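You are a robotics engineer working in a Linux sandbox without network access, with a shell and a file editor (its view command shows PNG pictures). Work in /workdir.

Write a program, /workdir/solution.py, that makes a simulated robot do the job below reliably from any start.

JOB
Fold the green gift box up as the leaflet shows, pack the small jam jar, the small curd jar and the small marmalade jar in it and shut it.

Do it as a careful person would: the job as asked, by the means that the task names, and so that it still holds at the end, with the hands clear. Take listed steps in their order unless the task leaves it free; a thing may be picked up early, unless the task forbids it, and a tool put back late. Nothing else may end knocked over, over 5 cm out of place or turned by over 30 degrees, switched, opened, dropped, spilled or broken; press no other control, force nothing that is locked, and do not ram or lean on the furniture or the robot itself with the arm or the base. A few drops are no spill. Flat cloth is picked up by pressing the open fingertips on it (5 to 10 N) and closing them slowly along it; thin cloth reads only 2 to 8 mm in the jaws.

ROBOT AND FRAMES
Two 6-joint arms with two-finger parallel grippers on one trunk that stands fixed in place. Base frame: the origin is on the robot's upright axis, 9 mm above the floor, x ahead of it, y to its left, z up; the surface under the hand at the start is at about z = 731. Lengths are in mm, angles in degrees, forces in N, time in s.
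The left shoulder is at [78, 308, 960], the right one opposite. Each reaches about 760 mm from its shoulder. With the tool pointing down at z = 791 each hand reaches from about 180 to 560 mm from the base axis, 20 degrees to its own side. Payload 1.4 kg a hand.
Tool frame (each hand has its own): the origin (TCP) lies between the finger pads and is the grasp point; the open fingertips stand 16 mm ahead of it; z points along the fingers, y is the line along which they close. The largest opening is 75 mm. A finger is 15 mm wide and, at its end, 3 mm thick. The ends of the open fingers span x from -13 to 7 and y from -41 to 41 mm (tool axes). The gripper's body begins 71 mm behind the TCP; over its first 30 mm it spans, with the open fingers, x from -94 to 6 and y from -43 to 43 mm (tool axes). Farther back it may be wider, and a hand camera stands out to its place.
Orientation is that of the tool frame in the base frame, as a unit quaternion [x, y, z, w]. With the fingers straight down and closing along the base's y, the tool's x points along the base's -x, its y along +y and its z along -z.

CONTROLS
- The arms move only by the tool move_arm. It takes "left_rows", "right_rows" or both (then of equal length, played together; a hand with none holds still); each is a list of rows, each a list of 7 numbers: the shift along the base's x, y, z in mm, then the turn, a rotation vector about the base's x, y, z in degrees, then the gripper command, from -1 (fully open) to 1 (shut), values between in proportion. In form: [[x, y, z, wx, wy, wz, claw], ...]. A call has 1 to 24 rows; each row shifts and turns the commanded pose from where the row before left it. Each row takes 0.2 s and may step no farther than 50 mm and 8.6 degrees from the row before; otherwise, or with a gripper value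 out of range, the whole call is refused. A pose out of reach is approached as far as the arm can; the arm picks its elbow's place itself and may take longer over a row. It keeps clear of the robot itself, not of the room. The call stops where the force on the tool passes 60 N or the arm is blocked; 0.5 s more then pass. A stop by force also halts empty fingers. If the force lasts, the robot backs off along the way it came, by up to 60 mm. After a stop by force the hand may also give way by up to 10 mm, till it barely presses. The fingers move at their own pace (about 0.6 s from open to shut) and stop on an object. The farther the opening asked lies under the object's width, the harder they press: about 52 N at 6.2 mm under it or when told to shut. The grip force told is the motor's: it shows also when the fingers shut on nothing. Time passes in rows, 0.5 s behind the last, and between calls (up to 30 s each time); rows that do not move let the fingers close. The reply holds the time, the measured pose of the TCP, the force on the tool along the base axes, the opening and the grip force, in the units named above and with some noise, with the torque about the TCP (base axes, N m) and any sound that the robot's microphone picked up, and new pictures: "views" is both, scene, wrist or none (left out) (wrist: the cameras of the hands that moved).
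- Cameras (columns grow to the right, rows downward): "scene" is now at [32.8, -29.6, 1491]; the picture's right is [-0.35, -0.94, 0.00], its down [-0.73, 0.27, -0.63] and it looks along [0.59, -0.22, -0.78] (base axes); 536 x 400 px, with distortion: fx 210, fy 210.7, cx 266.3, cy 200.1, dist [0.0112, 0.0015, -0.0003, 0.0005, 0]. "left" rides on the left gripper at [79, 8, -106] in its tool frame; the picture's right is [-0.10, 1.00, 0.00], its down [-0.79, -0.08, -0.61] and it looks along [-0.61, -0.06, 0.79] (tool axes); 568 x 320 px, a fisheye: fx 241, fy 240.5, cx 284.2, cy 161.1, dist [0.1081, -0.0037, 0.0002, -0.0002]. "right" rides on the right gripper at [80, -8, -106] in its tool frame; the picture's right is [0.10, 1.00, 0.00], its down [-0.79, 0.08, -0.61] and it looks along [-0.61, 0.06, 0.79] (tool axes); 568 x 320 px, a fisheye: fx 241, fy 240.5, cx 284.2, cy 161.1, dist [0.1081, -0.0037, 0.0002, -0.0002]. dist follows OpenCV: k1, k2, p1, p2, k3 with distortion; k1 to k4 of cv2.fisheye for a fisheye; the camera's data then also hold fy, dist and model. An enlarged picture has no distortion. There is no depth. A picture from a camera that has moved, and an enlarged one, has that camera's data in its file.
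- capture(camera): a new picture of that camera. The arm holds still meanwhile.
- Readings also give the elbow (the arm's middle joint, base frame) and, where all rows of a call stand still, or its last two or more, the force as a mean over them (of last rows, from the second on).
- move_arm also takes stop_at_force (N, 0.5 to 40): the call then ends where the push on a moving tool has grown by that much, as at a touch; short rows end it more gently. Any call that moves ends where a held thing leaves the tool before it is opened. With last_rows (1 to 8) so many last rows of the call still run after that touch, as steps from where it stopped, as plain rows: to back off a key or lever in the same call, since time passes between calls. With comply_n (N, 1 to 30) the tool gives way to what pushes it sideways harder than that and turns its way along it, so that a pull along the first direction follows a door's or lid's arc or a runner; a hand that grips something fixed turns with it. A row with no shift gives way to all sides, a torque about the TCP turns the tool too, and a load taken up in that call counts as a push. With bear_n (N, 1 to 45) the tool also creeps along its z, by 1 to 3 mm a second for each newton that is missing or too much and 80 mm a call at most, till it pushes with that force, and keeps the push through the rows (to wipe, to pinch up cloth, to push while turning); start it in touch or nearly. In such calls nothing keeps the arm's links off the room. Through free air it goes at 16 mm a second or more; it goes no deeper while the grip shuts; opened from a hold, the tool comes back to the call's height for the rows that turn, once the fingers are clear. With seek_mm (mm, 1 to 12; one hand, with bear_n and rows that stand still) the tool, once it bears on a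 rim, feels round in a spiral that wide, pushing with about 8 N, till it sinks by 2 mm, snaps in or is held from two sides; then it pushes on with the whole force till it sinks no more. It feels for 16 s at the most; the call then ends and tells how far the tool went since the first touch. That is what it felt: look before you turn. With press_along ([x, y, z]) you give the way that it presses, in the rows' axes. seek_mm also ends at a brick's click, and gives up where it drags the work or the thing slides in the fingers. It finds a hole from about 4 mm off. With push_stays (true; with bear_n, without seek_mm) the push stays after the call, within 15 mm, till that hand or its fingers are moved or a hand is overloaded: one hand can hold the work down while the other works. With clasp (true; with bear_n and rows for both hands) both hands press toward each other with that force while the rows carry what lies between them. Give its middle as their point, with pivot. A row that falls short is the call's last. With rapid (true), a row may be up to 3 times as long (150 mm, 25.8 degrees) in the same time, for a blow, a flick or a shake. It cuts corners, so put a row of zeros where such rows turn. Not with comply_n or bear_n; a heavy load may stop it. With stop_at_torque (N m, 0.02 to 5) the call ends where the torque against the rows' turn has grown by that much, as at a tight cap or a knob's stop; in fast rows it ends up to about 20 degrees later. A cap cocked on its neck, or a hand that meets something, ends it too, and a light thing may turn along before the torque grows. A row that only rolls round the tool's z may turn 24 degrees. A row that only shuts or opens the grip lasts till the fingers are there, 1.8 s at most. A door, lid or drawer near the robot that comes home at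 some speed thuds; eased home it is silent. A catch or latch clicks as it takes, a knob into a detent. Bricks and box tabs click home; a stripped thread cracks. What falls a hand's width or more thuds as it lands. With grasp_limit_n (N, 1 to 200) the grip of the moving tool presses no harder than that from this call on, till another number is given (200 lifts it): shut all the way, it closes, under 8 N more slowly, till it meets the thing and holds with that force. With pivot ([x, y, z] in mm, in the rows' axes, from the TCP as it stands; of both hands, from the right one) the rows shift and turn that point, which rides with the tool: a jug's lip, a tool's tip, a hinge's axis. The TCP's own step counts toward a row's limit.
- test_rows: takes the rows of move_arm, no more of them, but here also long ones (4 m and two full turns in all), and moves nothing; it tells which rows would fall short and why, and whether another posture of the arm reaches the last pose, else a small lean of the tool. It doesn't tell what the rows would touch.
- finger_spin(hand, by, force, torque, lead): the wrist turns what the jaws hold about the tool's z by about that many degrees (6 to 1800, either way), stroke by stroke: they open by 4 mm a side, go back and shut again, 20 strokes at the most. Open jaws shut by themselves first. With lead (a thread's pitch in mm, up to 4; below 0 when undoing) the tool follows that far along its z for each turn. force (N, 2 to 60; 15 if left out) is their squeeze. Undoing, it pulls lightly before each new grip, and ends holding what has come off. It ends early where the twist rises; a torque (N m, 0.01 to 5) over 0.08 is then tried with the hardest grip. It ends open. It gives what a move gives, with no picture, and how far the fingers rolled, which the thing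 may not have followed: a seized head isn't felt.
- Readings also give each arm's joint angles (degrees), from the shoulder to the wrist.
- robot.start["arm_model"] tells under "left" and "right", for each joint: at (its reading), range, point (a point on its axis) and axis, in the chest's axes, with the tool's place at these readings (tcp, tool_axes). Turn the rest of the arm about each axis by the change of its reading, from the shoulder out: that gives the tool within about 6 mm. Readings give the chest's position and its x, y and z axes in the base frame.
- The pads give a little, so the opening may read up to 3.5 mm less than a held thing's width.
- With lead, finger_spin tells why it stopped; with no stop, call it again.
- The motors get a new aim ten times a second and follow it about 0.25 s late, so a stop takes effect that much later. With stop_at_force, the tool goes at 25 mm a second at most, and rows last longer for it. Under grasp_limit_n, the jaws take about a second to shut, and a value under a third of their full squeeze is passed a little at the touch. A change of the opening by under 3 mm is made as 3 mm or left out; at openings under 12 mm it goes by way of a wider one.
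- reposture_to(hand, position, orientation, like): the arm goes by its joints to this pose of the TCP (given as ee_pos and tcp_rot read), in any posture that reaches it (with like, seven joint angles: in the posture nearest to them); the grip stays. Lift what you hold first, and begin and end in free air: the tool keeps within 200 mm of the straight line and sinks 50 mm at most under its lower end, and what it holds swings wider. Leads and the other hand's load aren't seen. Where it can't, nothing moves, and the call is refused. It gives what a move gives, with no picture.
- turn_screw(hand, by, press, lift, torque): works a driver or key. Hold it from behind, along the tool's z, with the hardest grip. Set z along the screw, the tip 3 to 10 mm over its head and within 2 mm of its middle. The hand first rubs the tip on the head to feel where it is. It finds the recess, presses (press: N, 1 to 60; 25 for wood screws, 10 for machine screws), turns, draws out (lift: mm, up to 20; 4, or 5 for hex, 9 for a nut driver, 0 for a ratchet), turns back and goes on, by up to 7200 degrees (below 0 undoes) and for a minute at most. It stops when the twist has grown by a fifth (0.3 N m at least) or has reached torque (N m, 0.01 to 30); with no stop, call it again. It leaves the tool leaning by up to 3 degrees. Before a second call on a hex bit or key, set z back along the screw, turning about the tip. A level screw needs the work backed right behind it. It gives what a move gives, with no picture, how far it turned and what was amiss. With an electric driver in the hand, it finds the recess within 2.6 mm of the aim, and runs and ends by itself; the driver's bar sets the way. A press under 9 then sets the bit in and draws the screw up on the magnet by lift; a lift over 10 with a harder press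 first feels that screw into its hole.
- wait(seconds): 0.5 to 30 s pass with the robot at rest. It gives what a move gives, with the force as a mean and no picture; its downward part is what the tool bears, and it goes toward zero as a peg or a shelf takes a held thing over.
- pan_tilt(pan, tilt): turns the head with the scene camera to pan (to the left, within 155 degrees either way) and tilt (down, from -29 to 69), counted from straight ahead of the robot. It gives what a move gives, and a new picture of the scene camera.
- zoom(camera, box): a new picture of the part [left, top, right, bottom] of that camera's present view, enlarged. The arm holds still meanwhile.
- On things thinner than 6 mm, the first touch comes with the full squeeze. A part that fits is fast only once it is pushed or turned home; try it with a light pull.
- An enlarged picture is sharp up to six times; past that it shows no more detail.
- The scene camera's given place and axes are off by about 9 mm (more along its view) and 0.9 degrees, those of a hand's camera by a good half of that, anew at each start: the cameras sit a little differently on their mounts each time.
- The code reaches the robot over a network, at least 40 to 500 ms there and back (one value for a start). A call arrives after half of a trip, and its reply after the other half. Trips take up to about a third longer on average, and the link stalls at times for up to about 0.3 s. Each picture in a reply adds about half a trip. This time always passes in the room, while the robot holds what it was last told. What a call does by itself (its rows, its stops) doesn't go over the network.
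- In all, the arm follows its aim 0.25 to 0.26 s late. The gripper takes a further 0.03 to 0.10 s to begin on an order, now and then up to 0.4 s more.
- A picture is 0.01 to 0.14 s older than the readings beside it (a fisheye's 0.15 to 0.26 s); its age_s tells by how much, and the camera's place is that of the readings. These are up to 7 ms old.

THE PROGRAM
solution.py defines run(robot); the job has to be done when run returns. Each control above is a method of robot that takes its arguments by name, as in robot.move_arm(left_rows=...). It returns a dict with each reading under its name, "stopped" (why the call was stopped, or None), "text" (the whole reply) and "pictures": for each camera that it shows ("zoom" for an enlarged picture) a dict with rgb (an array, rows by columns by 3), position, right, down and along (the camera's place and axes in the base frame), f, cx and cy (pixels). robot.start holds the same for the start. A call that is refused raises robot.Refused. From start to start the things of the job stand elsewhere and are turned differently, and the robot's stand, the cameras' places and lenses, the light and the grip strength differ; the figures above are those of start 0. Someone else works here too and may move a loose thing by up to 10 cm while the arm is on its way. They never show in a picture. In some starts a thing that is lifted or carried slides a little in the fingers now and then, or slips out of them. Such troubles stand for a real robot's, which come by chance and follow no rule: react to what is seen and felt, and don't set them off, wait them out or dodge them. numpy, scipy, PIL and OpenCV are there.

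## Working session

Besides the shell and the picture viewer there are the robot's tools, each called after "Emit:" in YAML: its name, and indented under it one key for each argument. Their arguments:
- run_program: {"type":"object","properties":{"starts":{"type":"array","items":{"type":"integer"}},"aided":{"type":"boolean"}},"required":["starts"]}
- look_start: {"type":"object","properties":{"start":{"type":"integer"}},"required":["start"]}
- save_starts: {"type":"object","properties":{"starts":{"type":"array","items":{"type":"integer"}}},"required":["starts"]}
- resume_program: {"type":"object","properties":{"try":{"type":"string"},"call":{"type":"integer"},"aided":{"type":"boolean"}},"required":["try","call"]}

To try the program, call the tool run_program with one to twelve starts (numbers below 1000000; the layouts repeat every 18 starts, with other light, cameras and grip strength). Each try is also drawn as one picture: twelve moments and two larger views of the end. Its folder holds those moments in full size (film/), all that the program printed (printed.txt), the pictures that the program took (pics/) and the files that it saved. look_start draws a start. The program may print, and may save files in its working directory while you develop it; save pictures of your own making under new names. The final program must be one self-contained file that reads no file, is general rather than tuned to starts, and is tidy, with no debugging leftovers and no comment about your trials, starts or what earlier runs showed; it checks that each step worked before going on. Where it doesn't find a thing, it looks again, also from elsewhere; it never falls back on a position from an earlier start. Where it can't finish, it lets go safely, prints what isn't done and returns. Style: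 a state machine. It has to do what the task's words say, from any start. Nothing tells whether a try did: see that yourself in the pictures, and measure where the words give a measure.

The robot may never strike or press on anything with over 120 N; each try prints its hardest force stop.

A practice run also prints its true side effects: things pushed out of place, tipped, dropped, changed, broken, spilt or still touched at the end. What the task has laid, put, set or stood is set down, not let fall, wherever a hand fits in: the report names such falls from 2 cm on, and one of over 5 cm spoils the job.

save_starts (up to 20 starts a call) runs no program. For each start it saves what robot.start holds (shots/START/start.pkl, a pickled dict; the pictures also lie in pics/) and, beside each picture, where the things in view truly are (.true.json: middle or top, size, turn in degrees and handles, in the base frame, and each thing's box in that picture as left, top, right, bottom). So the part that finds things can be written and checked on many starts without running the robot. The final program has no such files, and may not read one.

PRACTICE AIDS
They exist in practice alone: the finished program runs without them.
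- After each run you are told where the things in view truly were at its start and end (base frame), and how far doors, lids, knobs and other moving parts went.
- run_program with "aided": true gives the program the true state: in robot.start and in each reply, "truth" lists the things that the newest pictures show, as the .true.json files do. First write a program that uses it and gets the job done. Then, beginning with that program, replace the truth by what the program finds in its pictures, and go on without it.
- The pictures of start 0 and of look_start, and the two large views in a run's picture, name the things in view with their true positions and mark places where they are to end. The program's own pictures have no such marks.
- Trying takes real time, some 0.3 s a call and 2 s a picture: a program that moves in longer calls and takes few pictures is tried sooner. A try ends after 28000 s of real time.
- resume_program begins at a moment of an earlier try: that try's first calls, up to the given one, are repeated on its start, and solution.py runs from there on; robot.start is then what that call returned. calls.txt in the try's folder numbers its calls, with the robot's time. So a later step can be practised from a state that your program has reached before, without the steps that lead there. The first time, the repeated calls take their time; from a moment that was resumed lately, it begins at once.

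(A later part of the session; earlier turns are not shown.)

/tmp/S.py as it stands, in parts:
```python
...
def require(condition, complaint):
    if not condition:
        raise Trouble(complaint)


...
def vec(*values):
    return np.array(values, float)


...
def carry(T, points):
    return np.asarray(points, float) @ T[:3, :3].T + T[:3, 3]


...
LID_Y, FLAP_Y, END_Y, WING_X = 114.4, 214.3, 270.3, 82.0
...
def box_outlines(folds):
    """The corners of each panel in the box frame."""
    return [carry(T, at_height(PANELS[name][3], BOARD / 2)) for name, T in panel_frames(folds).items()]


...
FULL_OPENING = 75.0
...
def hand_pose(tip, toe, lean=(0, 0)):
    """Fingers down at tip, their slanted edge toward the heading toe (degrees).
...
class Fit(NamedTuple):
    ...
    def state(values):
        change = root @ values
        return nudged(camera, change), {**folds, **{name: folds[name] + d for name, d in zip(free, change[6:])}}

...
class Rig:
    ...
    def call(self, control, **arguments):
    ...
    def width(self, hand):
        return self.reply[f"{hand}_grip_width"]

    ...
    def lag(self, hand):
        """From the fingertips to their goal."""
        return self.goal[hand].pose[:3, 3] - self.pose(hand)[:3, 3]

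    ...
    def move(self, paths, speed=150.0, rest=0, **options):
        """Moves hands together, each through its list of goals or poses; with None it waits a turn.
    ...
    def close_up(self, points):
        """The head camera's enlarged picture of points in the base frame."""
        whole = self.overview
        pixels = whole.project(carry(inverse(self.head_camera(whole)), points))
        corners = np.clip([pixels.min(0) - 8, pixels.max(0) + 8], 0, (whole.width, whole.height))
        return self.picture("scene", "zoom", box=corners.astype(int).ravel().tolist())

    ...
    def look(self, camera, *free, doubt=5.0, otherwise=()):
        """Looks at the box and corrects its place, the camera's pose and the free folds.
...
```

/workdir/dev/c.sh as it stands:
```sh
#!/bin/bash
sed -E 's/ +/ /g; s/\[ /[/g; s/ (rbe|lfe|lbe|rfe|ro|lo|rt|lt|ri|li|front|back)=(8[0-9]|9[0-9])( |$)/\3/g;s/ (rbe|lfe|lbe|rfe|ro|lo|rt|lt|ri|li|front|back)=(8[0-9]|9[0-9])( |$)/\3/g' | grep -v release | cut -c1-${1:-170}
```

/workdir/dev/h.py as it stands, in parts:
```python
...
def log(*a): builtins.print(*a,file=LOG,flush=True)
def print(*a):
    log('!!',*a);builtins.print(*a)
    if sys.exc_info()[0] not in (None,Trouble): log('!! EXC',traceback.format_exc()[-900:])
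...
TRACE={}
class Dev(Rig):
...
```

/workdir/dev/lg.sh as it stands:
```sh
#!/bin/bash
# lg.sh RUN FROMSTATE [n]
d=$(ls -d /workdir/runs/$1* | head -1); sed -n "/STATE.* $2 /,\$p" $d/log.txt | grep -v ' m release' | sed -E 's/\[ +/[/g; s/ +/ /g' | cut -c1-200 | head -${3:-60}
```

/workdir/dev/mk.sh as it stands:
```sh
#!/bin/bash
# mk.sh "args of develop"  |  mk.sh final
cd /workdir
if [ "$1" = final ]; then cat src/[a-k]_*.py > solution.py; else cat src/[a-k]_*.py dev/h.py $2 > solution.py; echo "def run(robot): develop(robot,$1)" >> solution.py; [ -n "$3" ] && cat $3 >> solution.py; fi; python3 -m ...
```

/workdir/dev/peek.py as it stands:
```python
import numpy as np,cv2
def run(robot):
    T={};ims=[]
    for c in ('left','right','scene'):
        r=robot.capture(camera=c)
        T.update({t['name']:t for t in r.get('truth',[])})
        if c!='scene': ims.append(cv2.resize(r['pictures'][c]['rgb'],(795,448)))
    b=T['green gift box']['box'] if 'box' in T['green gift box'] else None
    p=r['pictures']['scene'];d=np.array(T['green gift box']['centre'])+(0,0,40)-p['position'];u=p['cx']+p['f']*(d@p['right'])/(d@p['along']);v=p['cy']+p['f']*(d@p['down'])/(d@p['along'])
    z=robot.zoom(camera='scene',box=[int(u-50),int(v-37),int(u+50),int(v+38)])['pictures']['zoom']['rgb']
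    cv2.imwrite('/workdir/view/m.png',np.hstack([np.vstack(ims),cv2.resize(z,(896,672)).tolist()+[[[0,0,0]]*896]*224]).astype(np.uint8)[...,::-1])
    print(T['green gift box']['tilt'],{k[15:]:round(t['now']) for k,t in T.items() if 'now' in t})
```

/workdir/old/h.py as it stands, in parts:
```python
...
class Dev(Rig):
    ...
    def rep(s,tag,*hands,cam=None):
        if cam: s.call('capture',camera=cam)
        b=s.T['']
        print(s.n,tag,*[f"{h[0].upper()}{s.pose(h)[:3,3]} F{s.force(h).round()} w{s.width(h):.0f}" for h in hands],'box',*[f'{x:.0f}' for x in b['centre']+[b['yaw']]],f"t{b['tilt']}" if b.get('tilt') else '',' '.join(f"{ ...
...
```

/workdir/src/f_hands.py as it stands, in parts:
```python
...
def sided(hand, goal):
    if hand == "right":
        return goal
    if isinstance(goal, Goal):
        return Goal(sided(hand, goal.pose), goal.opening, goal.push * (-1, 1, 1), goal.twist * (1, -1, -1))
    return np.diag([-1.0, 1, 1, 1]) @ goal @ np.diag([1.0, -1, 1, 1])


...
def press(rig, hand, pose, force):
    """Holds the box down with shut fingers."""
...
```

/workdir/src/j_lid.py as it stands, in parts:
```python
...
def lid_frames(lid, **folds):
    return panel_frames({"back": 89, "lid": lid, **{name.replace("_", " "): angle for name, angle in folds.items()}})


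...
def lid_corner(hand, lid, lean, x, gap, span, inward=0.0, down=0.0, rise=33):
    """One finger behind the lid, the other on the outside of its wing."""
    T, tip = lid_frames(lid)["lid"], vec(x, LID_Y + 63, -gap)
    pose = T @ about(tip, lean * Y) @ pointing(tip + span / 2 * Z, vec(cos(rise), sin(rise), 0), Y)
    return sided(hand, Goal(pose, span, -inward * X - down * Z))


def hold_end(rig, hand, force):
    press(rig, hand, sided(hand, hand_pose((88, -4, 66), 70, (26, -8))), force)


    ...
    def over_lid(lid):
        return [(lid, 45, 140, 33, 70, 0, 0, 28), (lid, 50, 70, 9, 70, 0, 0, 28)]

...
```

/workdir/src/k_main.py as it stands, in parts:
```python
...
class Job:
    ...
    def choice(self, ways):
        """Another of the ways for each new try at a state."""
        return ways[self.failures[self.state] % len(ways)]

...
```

```bash
cd /workdir && cat runs/131*/log.txt | grep -v ' J ' | dev/c.sh
```

```text
STATE 433 LID box 424 4 -89 rw=55 lw=53 rfe=89 li=86
 434 m lower_lid L[-190 -15 140] lag[0 0 0] F[0 0 -1] w0.0 R[191 -15 141] lag[-1 0 -1] F[0 0 -1] w35.9
 435 m press L[-88 -5 80] lag[0 1 0] F[1 0 -2] w0.0
 436 look press l #0 262/290 err[4. 0.8] 1.6
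 437 m press L[-91 -6 66] lag[3 2 0] F[1 0 -3] w0.0
 438 m press L[-92 -6 63] lag[4 2 3] F[1 0 -17] w0.0
 439 m clamp_wing R[166 63 130] lag[-2 -1 -3] F[-1 1 -1] w44.9
 440 look clamp_wing r #1 154/171 err[2.9 2.3] 0.1 lid=-18/-18 rw=54/55
 441 m clamp_wing R[57 48 122] lag[-5 -7 5] F[-3 -2 -1] w25.1
 442 m unclamp_wing R[191 -15 140] lag[-1 0 0] F[0 0 0] w45.8
 443 look unclamp_wing r #2 210/248 err[4.7 2.6] 0.2 lid=-16/-17 rw=74/76
 444 m lift_off L[-89 -11 84] lag[-2 0 -1] F[-1 0 1] w0.0
 445 m lift_off L[-90 -12 125] lag[-2 1 -1] F[-1 0 1] w0.0
 446 m lead_wings_in L[-192 -16 138] lag[2 1 2] F[0 0 1] w0.0
 447 m pinch_front R[45 -54 85] lag[0 1 0] F[-1 0 -2] w36.8
 448 look pinch_front r #4 138/158 err[4.6 2.6] 0.0 front=90/90
 449 m pinch_front R[42 -47 46] lag[3 -5 -6] F[-1 0 -4] w36.8
 450 m pinch_front R[43 -49 45] lag[2 -3 -5] F[-1 0 -4] w2.5
 451 m hold_front R[45 -50 43] lag[0 -2 -3] F[0 0 -15] w2.5
 452 m clamp_wing L[-165 61 130] lag[1 1 -2] F[0 0 0] w46.0
 453 look clamp_wing l #5 128/143 err[1.9 -1.1] 0.1 lid=-17 lw=53/54
 454 m clamp_wing L[-53 42 123] lag[1 -1 4] F[1 -1 -2] w24.6
 455 m let_go R[45 -51 43] lag[0 2 0] F[1 0 0] w29.7
 456 m let_go R[71 -49 130] lag[-1 -1 0] F[1 0 2] w29.7
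 458 m clamp_wing R[166 45 129] lag[-2 -2 -1] F[-2 2 0] w44.6
 459 look clamp_wing r #6 140/148 err[2.6 0.5] 0.1 lid=-2/-2 rw=75/76
 460 m clamp_wing R[53 43 124] lag[-1 -3 3] F[-2 0 -2] w25.3
 461 look lead_wings_in r #7 120/139 err[2.6 2.8] 0.4 lid=-6/-7 rw=148/140
!! [-8.1 -8.4 2.3] [-6.9 -8.2 5.7]
 462 m lead_wings_in L[-52 -7 88] lag[0 2 4] F[2 0 -3] w24.8 R[53 -7 86] lag[-2 1 6] F[-3 1 -2] w25.3
 463 m unclamp_wing L[-190 -13 142] lag[0 -2 -2] F[0 0 0] w46.0
 464 look unclamp_wing l #8 151/178 err[3.9 -2. ] 0.1 lid=40/42 lw=86/89 rw=148/140
 465 m press L[-88 -6 79] lag[0 2 1] F[1 0 -1] w0.0
 466 look press l #9 129/178 err[4. -1.6] -0.1 rw=148/140
 467 m press L[-90 -6 66] lag[2 2 0] F[2 1 -4] w0.0
 468 m press L[-91 -7 64] lag[3 3 2] F[2 0 -18] w0.0
 469 m lower_lid R[101 -11 51] lag[-12 -1 12] F[-1 0 -1] w69.5
 470 m lower_lid R[191 -14 140] lag[-1 -1 0] F[0 0 0] w69.5
 471 LOST lower_lid #11 [(23, 259), (27, 250)] box 366 22 -116 lw=89 lbe=90 lid=12 flap=68 rw=82
!! Trying to lower the lid with its wings inside: the box doesn't look as it should.
END 479 State.RECOVER box 365 23 -116 lw=89 flap=68 lid=7 lbe=89 rw=82 cpu 26
```

```bash
cd /workdir && cp dev/peek.py solution.py; tail -22 runs/131_start63/calls.txt | head -14
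```

```text
458 1026.1 s move_arm
459 1026.9 s capture
460 1030.5 s move_arm
461 1031.3 s capture
462 1035.6 s move_arm
463 1040.0 s move_arm
464 1040.9 s capture
465 1045.6 s move_arm
466 1046.4 s capture
467 1051.4 s move_arm
468 1053.0 s move_arm
469 1056.5 s move_arm
470 1061.3 s move_arm
471 1062.1 s capture
```

Emit:
resume_program:
  try: "131_start63"
  call: 469
  aided: true

```text
start 63: the program ran to its end; ended at 1059 s after 4 calls; force stops 0; side effects: preserves box lid is still touched; preserves box left roll is still touched; picture: runs/132_start63/film.png
truly, at the start (base frame, mm): green gift box middle [476.0, -100.0, 748.0], turned -149.0 degrees; small jam jar middle [593.0, 214.0, 766.0], turned -138.0 degrees; green gift box inside top [478.0, -104.0, 749.0], turned -149.0 degrees; small curd jar middle [416.0, 123.0, 766.0], turned -156.0 degrees; small marmalade jar middle [462.0, -362.0, 766.0], turned 13.0 degrees; green gift box right wall top middle [339.0, -183.0, 748.0], turned to -0.0 degrees (shut 90.0, open 0.0); green gift box right inner wall middle [310.0, -200.0, 748.0], turned to -0.0 degrees (shut 90.0, open 0.0); green gift box right outer wall middle [369.0, -165.0, 748.0], turned to -0.0 degrees (shut 90.0, open 0.0); green gift box right back ear middle [421.0, -228.0, 748.0], turned to 0.0 degrees (shut 90.0, open 0.0); green gift box right lid wing middle [471.0, -295.0, 748.0], turned to 0.0 degrees (shut 90.0, open 0.0); green gift box right front ear middle [337.0, -88.0, 748.0], turned to -0.0 degrees (shut 90.0, open 0.0); green gift box front wall middle [433.0, -29.0, 748.0], turned to 0.0 degrees (shut 90.0, open 0.0); green gift box back wall middle [519.0, -171.0, 748.0], turned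 to -0.0 degrees (shut 90.0, open 0.0); green gift box lid middle [561.0, -241.0, 748.0], turned to -0.0 degrees (shut 90.0, open 0.0); green gift box left front ear middle [530.0, 28.0, 748.0], turned to -0.0 degrees (shut 90.0, open 0.0); green gift box tuck flap middle [601.0, -308.0, 748.0], turned to -0.0 degrees (shut 90.0, open 0.0)
truly, at the end (base frame, mm): green gift box middle [366.0, 22.0, 748.0], turned -116.0 degrees; small jam jar middle [366.0, 23.0, 769.0], turned 117.0 degrees; green gift box inside top [369.0, 20.0, 749.0], turned -116.0 degrees; small curd jar middle [376.0, 75.0, 769.0], turned 116.0 degrees; small marmalade jar middle [333.0, -16.0, 769.0], turned 83.0 degrees; green gift box left wall top middle [406.0, 103.0, 811.0], turned to 93.6 degrees (shut 90.0, open 0.0); green gift box left lid wing middle [416.0, 89.0, 854.0], turned to 88.7 degrees (shut 90.0, open 0.0); green gift box left outer wall middle [407.0, 106.0, 780.0], turned to 89.6 degrees (shut 90.0, open 0.0); green gift box left inner wall middle [404.0, 99.0, 780.0], turned to 85.7 degrees (shut 90.0, open 0.0); green gift box left front ear middle [380.0, 115.0, 778.0], turned to 89.6 degrees (shut 90.0, open 0.0); green gift box right wall top middle [326.0, -59.0, 811.0], turned to 94.4 degrees (shut 90.0, open 0.0); green gift box right lid wing middle [342.0, -62.0, 854.0], turned to 81.6 degrees (shut 90.0, open 0.0); green gift box right outer wall middle [324.0, -62.0, 780.0], turned to 89.6 degrees (shut 90.0, open 0.0); green gift box right inner wall middle [328.0, -56.0, 780.0], turned to 85.0 degrees (shut 90.0, open 0.0); green gift box right front ear middle [300.0, -46.0, 778.0], turned to 89.4 degrees (shut 90.0, open 0.0); green gift box back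 wall middle [411.0, -1.0, 780.0], turned to 91.2 degrees (shut 90.0, open 0.0)
truly, parts that move: green gift box right wall top turns from 90 (shut) to 0 (open) degrees: -0 at the start, -0 to 94.4 on the way, 94.4 at the end; green gift box right inner wall turns from 90 (shut) to 0 (open) degrees: -0 at the start, -0 to 85 on the way, 85 at the end; green gift box right outer wall turns from 90 (shut) to 0 (open) degrees: -0 at the start, -0 to 89.6 on the way, 89.6 at the end; green gift box right back ear turns from 90 (shut) to 0 (open) degrees: 0 at the start, 0 to 0 on the way, 0 at the end; green gift box right lid wing turns from 90 (shut) to 0 (open) degrees: 0 at the start, 0 to 145.2 on the way, 81.6 at the end; green gift box right front ear turns from 90 (shut) to 0 (open) degrees: -0 at the start, -0 to 89.4 on the way, 89.4 at the end; green gift box front wall turns from 90 (shut) to 0 (open) degrees: 0 at the start, 0 to 90.1 on the way, 89.5 at the end; green gift box back wall turns from 90 (shut) to 0 (open) degrees: -0 at the start, -0 to 91.2 on the way, 91.2 at the end
0 {'left wall top': 94, 'left lid wing': 89, 'left outer wall': 90, 'left inner wall': 86, 'right wall top': 94, 'right lid wing': 82, 'right outer wall': 90, 'right inner wall': 85, 'right front ear': 89, 'back wall': 91, 'lid': 13, 'left front ear': 90}
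```

View /workdir/view/m.png

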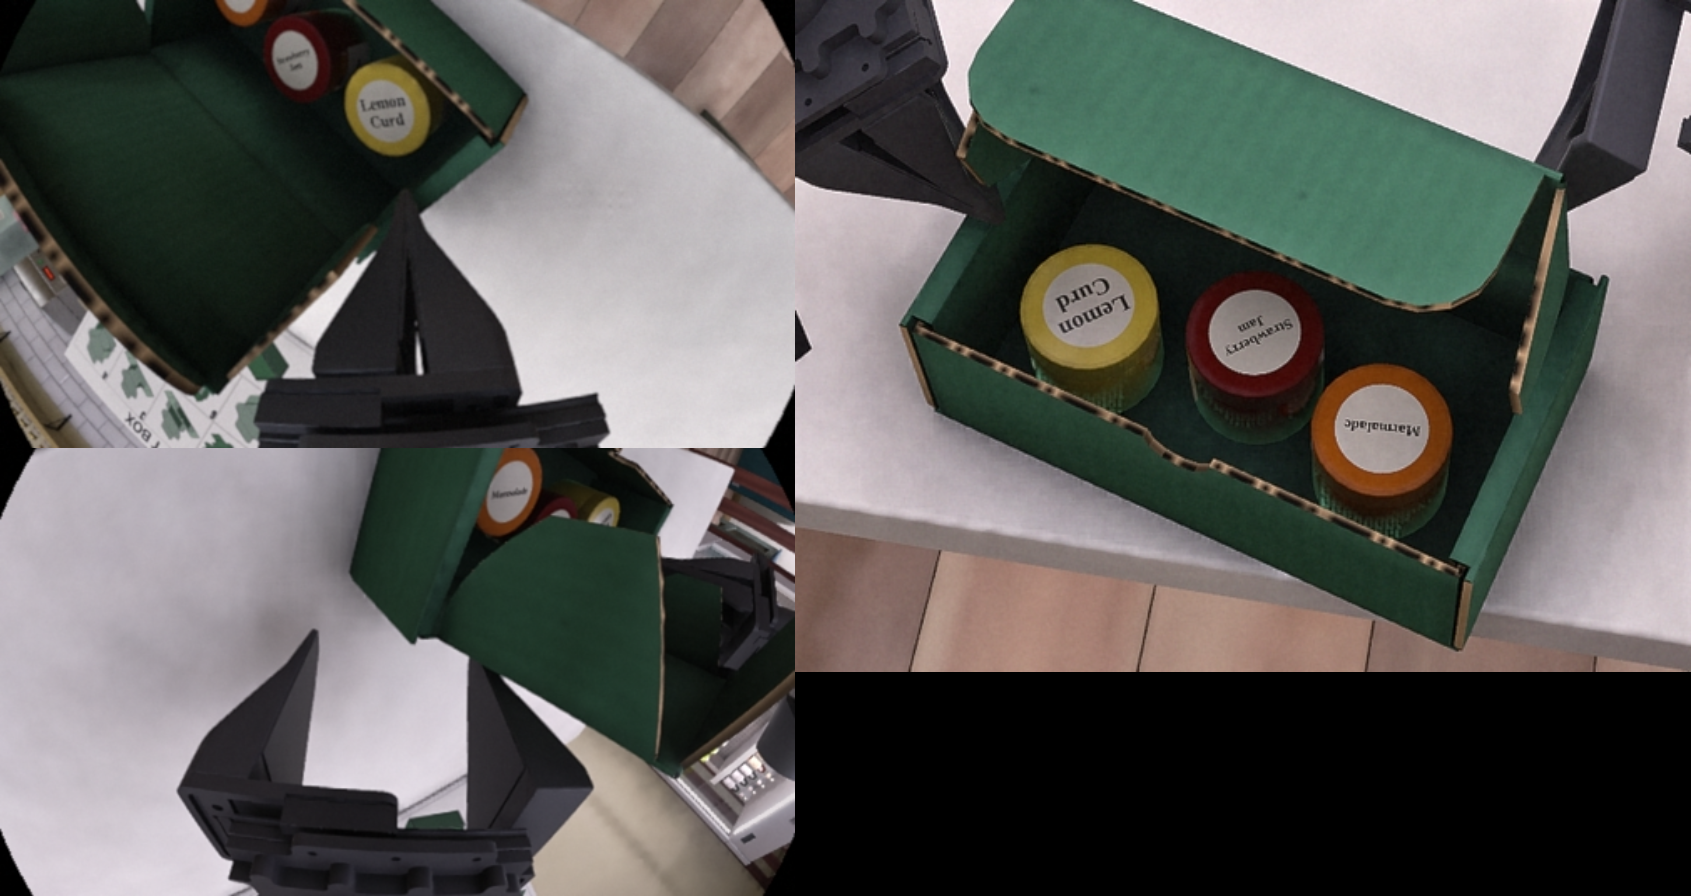

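```bash
cd /workdir && cat > /tmp/e.py <<'EOF'
import sys; sys.path.insert(0,'dev'); from ed import F
f=F('j_')
f.rep('''def lid_corner(hand, lid, lean, x, gap, span, inward=0.0, down=0.0, rise=33):
    """One finger behind the lid, the other on the outside of its wing."""
    T, tip = lid_frames(lid)["lid"], vec(x, LID_Y + 63, -gap)''','''def lid_corner(hand, lid, lean, x, gap, span, inward=0.0, down=0.0, rise=33, lever=63):
    """One finger behind the lid, the other on the outside of its wing."""
    T, tip = lid_frames(lid)["lid"], vec(x, LID_Y + lever, -gap)''')
f.rep('''def hold_end(rig, hand, force):
    press(rig, hand, sided(hand, hand_pose((88, -4, 66), 70, (26, -8))), force)''','''def hold_end(rig, hand):
    press(rig, hand, sided(hand, hand_pose((88, -4, 66), 70, (26, -8))), 26)''')
f.rep('hold_end(rig, other, 16)','hold_end(rig, other)').rep('hold_end(rig, other, 26)','hold_end(rig, other)')
f.rep('''    print(rig.lag(hand), rig.lag(other))
''','')
f.rep('''        return [(lid, 45, 140, 33, 70, 0, 0, 28), (lid, 50, 70, 9, 70, 0, 0, 28)]''','''        return [(lid, 45, 140, 33, 70, 0, 0, 28), (lid, 50, 70, 9, 70, 0, 0, 28, 80)]''')
f.rep('''[(50, 20, 56, 2, 38, 1, 2.5), (50, 45, 60, 3, 62, 0, 2.5)]''','''[(48, 20, 56, 2, 38, 1, 2.5), (46, 45, 60, 3, 62, 0, 2, 30, 76)]''')
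f.rep('''[(56, 55, 60, 3, 70, 0, 3, 28), (78, 55, 60, 3, 70, 0, job.choice((4, 5, 7)), 22)]''','''[(48, 55, 48, 3, 70, 0, 2, 28, 88), (78, 55, 48, 3, 70, 0, job.choice((3.3, 4.5, 6)), 22, 76)]''')
f.rep('''((52, 55, 62, 7, 70, 0, 0, 25), *over_lid(42)[::-1])''','''((52, 55, 56, 7, 70, 0, 0, 25, 78), *over_lid(42)[::-1])''')
EOF
python3 /tmp/e.py; cat > /tmp/tr.py <<'EOF'
TRACE.update(lower_lid='left',lead_wings_in='left',clamp_wing='left')
EOF
dev/mk.sh "resume=('129_start63',433),most=1" /tmp/tr.py
```

```text
(no output)
```

Emit:
resume_program:
  try: "129_start63"
  call: 433
  aided: true

```text
start 63: the program ran to its end; ended at 1199 s after 88 calls; force stops 0; side effects: none; picture: runs/133_start63/film.png
truly, at the start (base frame, mm): green gift box middle [476.0, -100.0, 748.0], turned -149.0 degrees; small jam jar middle [593.0, 214.0, 766.0], turned -138.0 degrees; green gift box inside top [478.0, -104.0, 749.0], turned -149.0 degrees; small curd jar middle [416.0, 123.0, 766.0], turned -156.0 degrees; small marmalade jar middle [462.0, -362.0, 766.0], turned 13.0 degrees; green gift box right wall top middle [339.0, -183.0, 748.0], turned to -0.0 degrees (shut 90.0, open 0.0); green gift box right inner wall middle [310.0, -200.0, 748.0], turned to -0.0 degrees (shut 90.0, open 0.0); green gift box right outer wall middle [369.0, -165.0, 748.0], turned to -0.0 degrees (shut 90.0, open 0.0); green gift box right back ear middle [421.0, -228.0, 748.0], turned to 0.0 degrees (shut 90.0, open 0.0); green gift box right lid wing middle [471.0, -295.0, 748.0], turned to 0.0 degrees (shut 90.0, open 0.0); green gift box right front ear middle [337.0, -88.0, 748.0], turned to -0.0 degrees (shut 90.0, open 0.0); green gift box front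 wall middle [433.0, -29.0, 748.0], turned to 0.0 degrees (shut 90.0, open 0.0); green gift box back wall middle [519.0, -171.0, 748.0], turned to -0.0 degrees (shut 90.0, open 0.0); green gift box lid middle [561.0, -241.0, 748.0], turned to -0.0 degrees (shut 90.0, open 0.0); green gift box left front ear middle [530.0, 28.0, 748.0], turned to -0.0 degrees (shut 90.0, open 0.0); green gift box tuck flap middle [601.0, -308.0, 748.0], turned to -0.0 degrees (shut 90.0, open 0.0)
truly, at the end (base frame, mm): green gift box middle [400.0, 9.0, 748.0], turned -90.0 degrees; small jam jar middle [400.0, 10.0, 769.0], turned 143.0 degrees; green gift box inside top [404.0, 9.0, 749.0], turned -90.0 degrees; small curd jar middle [386.0, 61.0, 769.0], turned 141.0 degrees; small marmalade jar middle [388.0, -39.0, 769.0], turned 109.0 degrees; green gift box left wall top middle [399.0, 99.0, 811.0], turned to 94.1 degrees (shut 90.0, open 0.0); green gift box left front ear middle [370.0, 99.0, 778.0], turned to 89.4 degrees (shut 90.0, open 0.0); green gift box right wall top middle [401.0, -81.0, 811.0], turned to 94.3 degrees (shut 90.0, open 0.0); green gift box left outer wall middle [399.0, 102.0, 780.0], turned to 89.6 degrees (shut 90.0, open 0.0); green gift box right front ear middle [371.0, -81.0, 778.0], turned to 89.4 degrees (shut 90.0, open 0.0); green gift box left inner wall middle [399.0, 95.0, 780.0], turned to 85.2 degrees (shut 90.0, open 0.0); green gift box left lid wing middle [401.0, 91.0, 786.0], turned to 89.1 degrees (shut 90.0, open 0.0); green gift box right outer wall middle [401.0, -85.0, 780.0], turned to 89.6 degrees (shut 90.0, open 0.0)
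truly, parts that move: green gift box right wall top turns from 90 (shut) to 0 (open) degrees: -0 at the start, -0 to 94.4 on the way, 94.3 at the end; green gift box right inner wall turns from 90 (shut) to 0 (open) degrees: -0 at the start, -0 to 85 on the way, 85 at the end; green gift box right outer wall turns from 90 (shut) to 0 (open) degrees: -0 at the start, -0 to 89.6 on the way, 89.6 at the end; green gift box right back ear turns from 90 (shut) to 0 (open) degrees: 0 at the start, 0 to 0 on the way, 0 at the end; green gift box right lid wing turns from 90 (shut) to 0 (open) degrees: 0 at the start, 0 to 144.7 on the way, 89 at the end; green gift box right front ear turns from 90 (shut) to 0 (open) degrees: -0 at the start, -0 to 89.4 on the way, 89.4 at the end; green gift box front wall turns from 90 (shut) to 0 (open) degrees: 0 at the start, 0 to 90.1 on the way, 89.2 at the end; green gift box back wall turns from 90 (shut) to 0 (open) degrees: -0 at the start, -0 to 91.2 on the way, 91.2 at the end
```

```bash
cd /workdir && cat runs/133*/log.txt | grep -v ' J ' | grep -v -e 'm press' -e lift_off -e let_go -e 'm pinch' | dev/c.sh
```

```text
STATE 433 LID box 424 4 -89 rw=55 lw=53 rfe=89 li=86
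 434 m lower_lid L[-190 -15 140] lag[0 0 0] F[0 0 -1] w0.0 R[191 -16 140] lag[-1 1 0] F[-1 0 -1] w35.9
 > 435 box 424 4 -89 rw=55 lw=53 lo=90 flap=68 lid=-17
 437 look press l #0 250/271 err[4.6 0.9] 0.7
 440 m clamp_wing R[166 63 128] lag[-2 -1 -1] F[-1 1 0] w44.9
 > 441 box 427 1 -91 lw=54 rw=55 lid=-19
 442 look clamp_wing r #1 147/161 err[3.1 2.3] 0.7 lid=-19/-19 rw=54/55
 443 m clamp_wing R[59 50 122] lag[-7 -9 6] F[-3 -2 -1] w25.3
 > 444 box 422 1 -94 rw=145 lfe=90 lw=55 lid=-14 flap=68
 445 m unclamp_wing R[193 -14 141] lag[-3 -1 -1] F[0 0 -1] w45.8
 446 look unclamp_wing r #2 193/230 err[4.5 3. ] -0.2 lid=-15/-17 rw=86/78
 449 m lead_wings_in L[-191 -17 138] lag[1 2 2] F[0 0 1] w0.0
 > 450 box 422 0 -94 rw=78 lw=54 ro=90 flap=68 lid=-19
 452 look pinch_front r #4 149/180 err[2.6 3.3] 0.4 front=91/90
 455 m hold_front R[43 -46 44] lag[2 -5 -4] F[0 0 -15] w2.5
 456 m clamp_wing L[-165 62 131] lag[1 0 -4] F[1 0 0] w46.0
 > 457 box 426 4 -94 ro=90 lw=54 rw=78 lid=-19
 458 look clamp_wing l #5 118/130 err[0.3 -0.9] 0.3 lid=-18/-19 lw=53/54
 459 m clamp_wing L[-52 41 124] lag[1 0 4] F[1 -1 -1] w23.2
 > 460 box 427 3 -94 lw=147 ro=90 flap=68 rw=78
 464 m clamp_wing R[166 45 128] lag[-1 -2 0] F[-1 1 0] w45.5
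 > 465 box 423 2 -92 lw=146 lid=-2 flap=68 rw=78 back=91
 466 look clamp_wing r #6 116/138 err[4.2 1.4] -1.6 lid=-1/-2 rw=77/78
 467 m clamp_wing R[53 43 125] lag[-2 -2 2] F[-3 0 -2] w25.3
 > 468 box 420 4 -90 lw=149 rw=141 lid=-6 flap=68 li=86
 469 look lead_wings_in r #7 108/128 err[2.8 2.8] -0.2 lid=-4/-6
 470 m lead_wings_in L[-52 -7 88] lag[0 2 4] F[2 1 -3] w23.5 R[54 -6 86] lag[-2 1 6] F[-3 1 -2] w25.3
 > 471 box 403 10 -90 lw=149 rw=140 lid=47 lfe=89 flap=68
 472 m unclamp_wing L[-190 -15 142] lag[0 0 -2] F[0 0 0] w46.2
 473 look unclamp_wing l #8 145/188 err[4.9 -2.1] 0.4 lid=42/43 lw=86/89 rw=148/140
 475 look press l #9 131/172 err[4.4 -2. ] 0.4 rw=148/140
 478 m lower_lid R[78 -19 66] lag[-2 -6 0] F[0 -1 -3] w69.7
 > 479 box 401 10 -92 lw=90 rw=89 ro=90 lid=72 flap=68
 480 m lower_lid R[191 -15 141] lag[-1 0 -1] F[0 0 -1] w69.7
 > 481 box 401 10 -92 lw=90 lfe=90 lid=40 flap=68 rw=88
 482 look lower_lid r #10 152/190 err[5.2 3.1] 0.1 lid=37/40 flap=69/68 rw=88/88
STATE 484 TUCK box 400 10 -92 lw=89 flap=68 lid=39 rw=88
 485 m tuck_flap L[-191 -14 140] lag[1 -1 0] F[0 0 1] w0.0 R[192 -16 140] lag[-2 1 0] F[0 0 0] w69.7
 487 look press l #11 166/210 err[4.4 -1.5] 0.8
 490 m tuck_flap R[28 -17 156] lag[0 0 -2] F[0 0 -1] w69.7
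 491 look tuck_flap r #12 108/123 err[5. 0.4] 0.9 lid=38/39 flap=68/68
 492 m tuck_flap R[28 -17 129] lag[0 -1 0] F[0 0 -1] w69.7 L[-94 -10 61] lag[6 6 5] F[1 0 -27] w0.0
 493 m tuck_flap R[29 -17 117] lag[-1 1 0] F[0 1 -2] w69.7 L[-94 -10 60] lag[6 6 6] F[1 0 -27] w0.0
 494 m tuck_flap R[29 -12 104] lag[-1 2 4] F[0 2 0] w61.2 L[-94 -11 59] lag[6 7 7] F[1 -1 -26] w0.0
 495 m tuck_flap R[30 -10 97] lag[-2 6 6] F[0 3 -1] w48.5 L[-94 -11 60] lag[6 7 6] F[1 -2 -26] w0.0
 496 look glance r #13 98/107 err[8.1 -4.2] -0.1 lid=51/53 flap=117/115
 497 m tuck_flap R[30 -18 77] lag[-2 3 6] F[1 2 0] w48.5 L[-94 -11 60] lag[6 7 6] F[1 -2 -26] w0.0
 498 m tuck_flap R[29 -29 80] lag[-1 -4 0] F[0 -2 -3] w58.2 L[-93 -9 61] lag[5 5 5] F[1 1 -27] w0.0
 499 m tuck_flap R[29 -34 64] lag[-1 -7 2] F[0 -1 -4] w68.5 L[-94 -10 60] lag[6 6 6] F[1 0 -27] w0.0
 500 m tuck_flap R[31 -35 60] lag[-3 -6 4] F[0 -1 -9] w68.5 L[-94 -10 60] lag[6 6 6] F[1 0 -27] w0.0
 501 m tuck_flap R[31 -34 61] lag[0 -1 -1] F[0 0 -2] w75.0
 506 m look_at_lid L[-190 -16 141] lag[0 1 -1] F[0 1 0] w0.0 R[190 -14 141] lag[0 -1 -1] F[0 0 0] w75.0
 507 m look_at_lid R[151 -25 39] lag[-1 0 1] F[-1 1 0] w75.0
 508 look look_at_lid r #14 136/148 err[5. 1.1] -0.2 lid=91 flap=88/88
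 509 m look_at_lid R[192 -14 141] lag[-2 -1 -1] F[0 0 1] w75.0
STATE 509 SHUT box 400 9 -90 ro=90 lw=89 rw=89 lid=92
 515 m look_at_lid L[-191 -16 140] lag[1 1 0] F[0 0 0] w0.0 R[191 -14 139] lag[-1 -1 1] F[0 0 1] w0.0
 516 m look_at_lid R[150 -25 40] lag[0 0 0] F[1 -1 1] w75.0
 517 look look_at_lid r #20 130/143 err[5.1 1.5] -0.2 lid=91 flap=88/88
 518 m look_at_lid R[191 -13 141] lag[-1 -2 -1] F[0 0 0] w75.0
STATE 518 CHECK box 400 9 -90 lo=90 rw=89 lw=89 lid=92
 519 m search_box L[-431 -158 242] lag[2 2 -2] F[0 0 1] w0.0 R[450 -154 239] lag[1 0 1] F[0 0 2] w75.0
 521 look search_box s #26 269/285 err[3.5 -1. ] 0.8 lid=90 flap=88
END 521 None box 400 9 -90 lo=90 lw=89 cpu 69
```

```bash
cd /workdir && cat > /tmp/e.py <<'EOF'
import sys; sys.path.insert(0,'dev'); from ed import F
f=F('j_')
f.rep('''    rig.look(hand, "lid")
    rig.move({side: [clamping''','''    rig.look(hand, "lid")
    require(abs(rig.lag(hand)[0]) < 16, "the box has slid out of a clamp")
    rig.move({side: [clamping''')
F('k_').rep('''            pose, opening = rig.pose(hand), min(FULL_OPENING, rig.width(hand) + 14)
''','''            barbed = rig.folds[f"{hand} wing"] > 120
            pose, opening = rig.pose(hand), min(FULL_OPENING, rig.width(hand) + (50 if barbed else 14))
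''')
EOF
python3 /tmp/e.py; dev/lg.sh 129_start64 EDGES 200 | grep -v -e 'm prise_up' -e 'm settle' | dev/c.sh | sed -n 1,75p
```

```text
STATE 129 EDGES box 390 8 -175 
 132 look prise_up r #15 207/227 err[7. -6.1] -0.6
 J 136 cur[-81 -408 20]
 J 141 cur[-82 -408 20]
 142 look prise_up r #16 302/308 err[6.5 -4.3] -0.4 front=8/8
 145 look prise_up r #17 194/219 err[6.7 -5.3] -0.5
 J 148 cur[-82 -406 20]
 J 153 cur[-82 -407 20]
 154 look prise_up r #18 299/304 err[6. -5.3] -0.4 front=12/12
 157 look prise_up r #19 194/224 err[6.3 -5.8] -0.5
 J 164 cur[-82 -405 20]
 J 168 cur[-82 -406 20]
 170 look prise_up r #20 297/303 err[6. -5.4] -0.4 front=15/15
 173 look prise_up r #21 214/225 err[7.1 -5.4] -0.2
 J 177 cur[-82 -407 20]
 183 look prise_up r #22 215/220 err[7.5 -7. ] -0.5 flap=10/9
 186 look prise_up r #23 204/216 err[7.3 -6.4] -0.5
 J 189 cur[-82 -408 20]
 195 look prise_up r #24 216/219 err[7.6 -7.2] -0.6 flap=13/13
 198 look prise_up r #25 181/192 err[7.2 -6.4] -0.5
 J 203 cur[-81 -410 20]
 209 look prise_up r #26 175/180 err[6.5 -7.1] -0.6 flap=18/18
STATE 209 FRONT box 390 6 -175 flap=18
 210 m raise_front R[-31 30 87] lag[1 1 -3] F[0 -1 -1] w0.0 L[-31 -140 74] lag[1 1 1] F[0 2 -1] w0.0
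 211 m press R[-29 30 18] lag[-1 1 0] F[0 0 -1] w0.0
 212 look press r #27 174/174 err[5.8 -6. ] -0.5
 J 213 cur[-80 -410 20]
 213 m press R[-29 32 4] lag[-1 -1 0] F[-1 -2 -4] w0.0
 214 m press R[-27 37 0] lag[-3 -6 4] F[0 -2 -23] w0.0
 215 m raise_front L[-31 -133 14] lag[1 0 -1] F[0 2 -1] w0.0
 216 look raise_front l #28 122/132 err[5.6 -5.4] -0.8 front=15/15
 217 m raise_front L[-30 -125 5] lag[0 -1 0] F[0 1 -1] w0.0
 218 m raise_front L[-30 -7 16] lag[0 2 9] F[1 9 -22] w0.0
 219 m raise_front L[-30 -117 117] lag[0 -1 0] F[0 -1 2] w0.0
 220 look raise_front l #29 171/175 err[8. -5.9] -0.6 front=84/85 lfe=-36/-38 rfe=-35/-38
 221 m lift_off R[-25 36 22] lag[1 2 -1] F[0 1 1] w0.0
 222 m lift_off R[-23 36 60] lag[-1 1 0] F[0 1 1] w0.0
STATE 222 BACK box 391 7 -175 lfe=-38 rfe=-38
 223 m raise_back R[0 284 73] lag[0 -1 2] F[1 0 1] w0.0 L[-23 -25 95] lag[1 1 -1] F[0 1 -1] w0.0
 224 m press L[-23 -25 17] lag[1 1 1] F[0 1 -1] w0.0
 225 look press l #31 172/176 err[7.1 -5.8] -0.8
 J 226 cur[-80 -404 20]
 226 m press L[-22 -27 3] lag[0 3 1] F[0 1 -3] w0.0
 227 m press L[-21 -30 -1] lag[-1 6 5] F[0 1 -22] w0.0
 228 m raise_back R[1 284 14] lag[-1 -1 1] F[0 -1 0] w0.0
 229 look raise_back r #32 171/210 err[6.4 -8.5] -0.5 flap=19/18
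 230 m raise_back R[1 278 4] lag[-1 0 1] F[0 -1 -1] w0.0
 231 m raise_back R[0 279 4] lag[0 0 1] F[0 -1 -1] w0.0
 232 m raise_back R[2 52 187] lag[-2 2 0] F[0 0 0] w0.0
 233 m raise_back R[-28 172 26] lag[-2 -2 -1] F[0 -2 -2] w0.0
 J 234 cur[-98 -390 20]
 234 m raise_back R[-35 80 62] lag[5 0 -10] F[1 -3 -2] w0.0
 235 m raise_back R[-18 8 69] lag[-12 25 -11] F[0 -1 -1] w0.0 L[-24 -33 1] lag[2 9 3] F[0 6 -22] w0.0
 236 m raise_back R[-14 -5 36] lag[-16 17 9] F[0 -1 -1] w0.0 L[-25 -33 1] lag[3 9 3] F[0 5 -22] w0.0
 237 m raise_back R[3 -3 0] lag[-33 2 28] F[0 -6 -19] w0.0 L[-25 -33 1] lag[3 9 3] F[0 6 -22] w0.0
 238 m raise_back R[-29 83 51] lag[-1 -3 1] F[0 -1 0] w0.0 L[-25 -35 0] lag[3 11 4] F[1 2 -22] w0.0
 239 m raise_back R[-31 212 82] lag[1 -2 1] F[-1 -1 0] w0.0
 J 240 cur[-98 -390 18]
 240 m lift_off L[-28 -35 22] lag[2 0 -1] F[0 0 0] w0.0
 241 m lift_off L[-28 -35 100] lag[2 0 0] F[0 0 1] w0.0
 242 look raise_back l #33 107/197 err[11.3 -6.3] -0.7 front=80/79 back=94/2 lid=-25/11 flap=19/47 lbe=-35/0
STATE 242 TURN box 392 22 -172 t1 flap=47 front=79 lid=11 lfe=-34 rfe=-34
 243 m turn_box L[98 -439 241] lag[1 -1 -1] F[0 0 -1] w0.0
 244 m turn_box R[29 20 238] lag[1 0 2] F[0 0 0] w0.0
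 245 m pinch_front R[29 -60 83] lag[1 -2 1] F[0 0 -1] w36.0
 246 look pinch_front r #35 149/232 err[9. -4.5] -0.8 front=80/79 back=94/2 lbe=-35/0 rbe=-35/0
 247 m pinch_front R[29 -59 39] lag[1 -2 0] F[-1 0 -2] w36.0
 J 248 cur[-92 -384 18]
 248 m pinch_front R[29 -59 38] lag[1 -2 0] F[0 0 -1] w2.5
 249 m turn_box R[39 45 42] lag[0 -2 -1] F[0 -1 -1] w2.4
 250 m let_go R[33 -52 42] lag[-1 -1 0] F[0 0 -1] w30.4
 251 m let_go R[53 -51 133] lag[-2 -3 0] F[0 0 1] w30.4
 252 LOST turn_box #37 [(145, 325), (144, 322)] box 412 2 -89 t3 rfe=-34 lfe=-34 back=3
!! Trying to turn the box to the front: the box doesn't look as it should.
STATE 259 RECOVER box 412 2 -89 t3 rfe=-34 lfe=-34 back=3 lid=12
```

```bash
cd /workdir && cat > dev/split.py <<'EOF'

SPLIT={}
def _go(s,hand,*goals,**a):
    who=sys._getframe(1).f_code.co_name
    if who not in SPLIT: return s.move({hand:goals},**a)
    for g in goals:
        s.move({hand:[g]},**a);r=s.call('capture',camera=SPLIT[who]);log('      >',s.n,s.state())
        if SPLIT.get('save'): cv2.imwrite(f'/workdir/view/s{s.n}.png',s.close_up(carry(s.box,np.concatenate(box_outlines(s.folds)))).rgb.clip(0,255).astype(np.uint8)[...,::-1])
Dev.go=_go
EOF
cat dev/split.py > /tmp/tr.py; echo "SPLIT.update(raise_back='scene')" >> /tmp/tr.py; dev/mk.sh "resume=('129_start64',222),most=1,until='TURN'" /tmp/tr.py
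```

```text
(no output)
```

Emit:
resume_program:
  try: "129_start64"
  call: 222
  aided: true

```text
start 64: the program ran to its end; ended at 325 s after 46 calls; force stops 0; side effects: none; picture: runs/134_start64/film.png
truly, at the start (base frame, mm): green gift box middle [378.0, 13.0, 750.0], turned -66.0 degrees; small jam jar middle [547.0, 221.0, 768.0], turned -179.0 degrees; green gift box inside top [381.0, 14.0, 751.0], turned -66.0 degrees; small curd jar middle [448.0, 307.0, 768.0], turned 30.0 degrees; small marmalade jar middle [609.0, -188.0, 768.0], turned 60.0 degrees; green gift box front wall middle [302.0, -22.0, 750.0], turned to 0.0 degrees (shut 90.0, open 0.0); green gift box right front ear middle [350.0, -124.0, 750.0], turned to -0.0 degrees (shut 90.0, open 0.0); green gift box left front ear middle [257.0, 81.0, 750.0], turned to -0.0 degrees (shut 90.0, open 0.0); green gift box right outer wall middle [429.0, -101.0, 750.0], turned to -0.0 degrees (shut 90.0, open 0.0); green gift box right wall top middle [444.0, -133.0, 750.0], turned to -0.0 degrees (shut 90.0, open 0.0); green gift box right inner wall middle [458.0, -164.0, 750.0], turned to -0.0 degrees (shut 90.0, open 0.0); green gift box left outer wall middle [326.0, 126.0, 750.0], turned to -0.0 degrees (shut 90.0, open 0.0); green gift box back wall middle [454.0, 47.0, 750.0], turned to -0.0 degrees (shut 90.0, open 0.0); green gift box right back ear middle [498.0, -56.0, 750.0], turned to 0.0 degrees (shut 90.0, open 0.0); green gift box left wall top middle [312.0, 158.0, 750.0], turned to -0.0 degrees (shut 90.0, open 0.0); green gift box left inner wall middle [298.0, 189.0, 750.0], turned to -0.0 degrees (shut 90.0, open 0.0)
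truly, at the end (base frame, mm): green gift box middle [392.0, 27.0, 750.0], turned -171.0 degrees; small jam jar middle [618.0, 306.0, 768.0], turned -169.0 degrees; green gift box inside top [393.0, 23.0, 751.0], turned -171.0 degrees; small curd jar middle [435.0, 422.0, 768.0], turned 46.0 degrees; small marmalade jar middle [642.0, -253.0, 768.0], turned 53.0 degrees; green gift box tuck flap middle [427.0, -197.0, 792.0], turned to 47.3 degrees (shut 90.0, open 0.0); green gift box front wall middle [384.0, 84.0, 781.0], turned to 78.9 degrees (shut 90.0, open 0.0); green gift box lid middle [418.0, -135.0, 759.0], turned to 10.8 degrees (shut 90.0, open 0.0); green gift box left front ear middle [489.0, 112.0, 778.0], turned to -34.1 degrees (shut 90.0, open 0.0); green gift box left lid wing middle [521.0, -118.0, 759.0], turned to 0.1 degrees (shut 90.0, open 0.0); green gift box left outer wall middle [516.0, 46.0, 750.0], turned to 0.0 degrees (shut 90.0, open 0.0); green gift box right lid wing middle [314.0, -151.0, 759.0], turned to 0.3 degrees (shut 90.0, open 0.0); green gift box back wall middle [405.0, -55.0, 750.0], turned to 0.4 degrees (shut 90.0, open 0.0); green gift box right front ear middle [274.0, 79.0, 778.0], turned to -34.3 degrees (shut 90.0, open 0.0); green gift box left back ear middle [516.0, -36.0, 750.0], turned to 0.1 degrees (shut 90.0, open 0.0); green gift box left wall top middle [550.0, 52.0, 750.0], turned to 0.0 degrees (shut 90.0, open 0.0)
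truly, parts that move: green gift box front wall turns from 90 (shut) to 0 (open) degrees: 0 at the start, 0 to 161 on the way, 78.9 at the end; green gift box right front ear turns from 90 (shut) to 0 (open) degrees: -0 at the start, -76.9 to -0 on the way, -34.3 at the end; green gift box left front ear turns from 90 (shut) to 0 (open) degrees: -0 at the start, -76.9 to 0.3 on the way, -34.1 at the end; green gift box right outer wall turns from 90 (shut) to 0 (open) degrees: -0 at the start, -0 to -0 on the way, 0 at the end; green gift box right wall top turns from 90 (shut) to 0 (open) degrees: -0 at the start, -0 to -0 on the way, -0 at the end; green gift box right inner wall turns from 90 (shut) to 0 (open) degrees: -0 at the start, -0 to -0 on the way, 0 at the end; green gift box left outer wall turns from 90 (shut) to 0 (open) degrees: -0 at the start, -0 to 0.1 on the way, 0 at the end; green gift box back wall turns from 90 (shut) to 0 (open) degrees: -0 at the start, -0.1 to 16.9 on the way, 0.4 at the end
```

```bash
cd /workdir && cat runs/134*/log.txt | grep -v ' J ' | grep -v -e 'm press' -e lift_off -e let_go -e 'm pinch' | dev/c.sh | sed -n 8,45p
```

```text
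 > 229 box 391 14 -175 front=79 flap=18 lfe=-34 rfe=-34
 230 look raise_back r #1 169/204 err[5.8 -8.7] -0.5 flap=19/18
 231 m _go R[2 277 4] lag[-2 2 1] F[0 0 0] w0.0
 > 232 box 391 14 -175 front=79 flap=18 lfe=-34 rfe=-34
 233 m raise_back R[-1 278 4] lag[1 0 1] F[0 0 0] w0.0
 234 m _go R[1 257 4] lag[-1 1 1] F[0 0 0] w0.0
 > 235 box 391 14 -175 flap=18 front=79 lfe=-34 rfe=-34
 236 m _go R[1 246 62] lag[-1 -1 1] F[0 0 1] w0.0
 > 237 box 391 14 -175 flap=20 front=79 lfe=-34 back=9 lid=7 rfe=-34
 238 m _go R[0 222 100] lag[0 -5 3] F[-1 -3 0] w0.0
 > 239 box 391 14 -175 flap=30 front=79 lfe=-34 lid=14 back=14 rfe=-34
 240 m _go R[0 177 139] lag[0 -2 2] F[0 -2 1] w0.0
 > 241 box 391 14 -175 flap=32 front=79 lfe=-34 lid=37 back=16 rfe=-34
 242 m _go R[-1 126 169] lag[1 1 1] F[1 0 0] w0.0
 > 243 box 391 14 -175 flap=30 front=79 lfe=-34 back=17 lid=57 rfe=-34
 244 m _go R[3 53 185] lag[-3 2 2] F[0 0 0] w0.0
 > 245 box 391 14 -175 front=79 lfe=-34 rfe=-34 lid=24
 246 m _go R[4 125 167] lag[-4 2 1] F[0 0 0] w0.0
 > 247 box 391 14 -175 front=79 lfe=-34 rfe=-34 flap=18 lid=24
 248 m _go R[2 185 134] lag[-2 0 -2] F[0 0 0] w0.0
 > 249 box 391 14 -175 front=79 flap=18 lfe=-34 lid=24 rfe=-34
 250 m _go R[0 224 93] lag[0 -1 -3] F[0 -1 0] w0.0
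 > 251 box 391 14 -175 front=79 flap=18 lfe=-34 lid=24 rfe=-34
 252 m _go R[-26 172 25] lag[-4 -2 0] F[-1 -3 -2] w0.0
 > 253 box 391 14 -175 lid=11 front=79 flap=20 lfe=-34 rfe=-34
 254 m _go R[-45 117 40] lag[15 -11 -18] F[-1 -8 -5] w0.0
 > 255 box 393 27 -171 front=79 flap=86 lfe=-34 rfe=-34
 256 m _go R[-37 96 47] lag[7 -1 -7] F[2 -1 -1] w0.0
 > 257 box 393 27 -171 front=79 lid=6 flap=100 lfe=-34 rfe=-34
 258 m _go R[-35 78 63] lag[5 2 -10] F[1 -2 -1] w0.0
 > 259 box 393 27 -171 front=79 lid=20 flap=101 lfe=-34 rfe=-34
 260 m raise_back R[-19 7 73] lag[-11 27 -16] F[0 -2 -1] w0.0 L[-24 -37 0] lag[2 13 4] F[1 6 -22] w0.0
 261 m raise_back R[-13 -5 36] lag[-17 17 10] F[0 -1 -1] w0.0 L[-25 -37 0] lag[3 13 4] F[1 5 -22] w0.0
 262 m raise_back R[3 -4 0] lag[-33 3 29] F[0 -5 -18] w0.0 L[-24 -37 0] lag[2 13 4] F[0 6 -23] w0.0
 263 m raise_back R[-29 80 49] lag[-1 0 3] F[0 1 1] w0.0 L[-25 -38 0] lag[3 14 4] F[1 2 -23] w0.0
 264 m _go R[-31 212 82] lag[1 -2 0] F[-1 -1 -1] w0.0
 > 265 box 393 27 -171 front=79 flap=47 lfe=-34 lid=11 rfe=-34
 266 m _go L[-26 -38 22] lag[1 0 -1] F[0 0 1] w0.0
```

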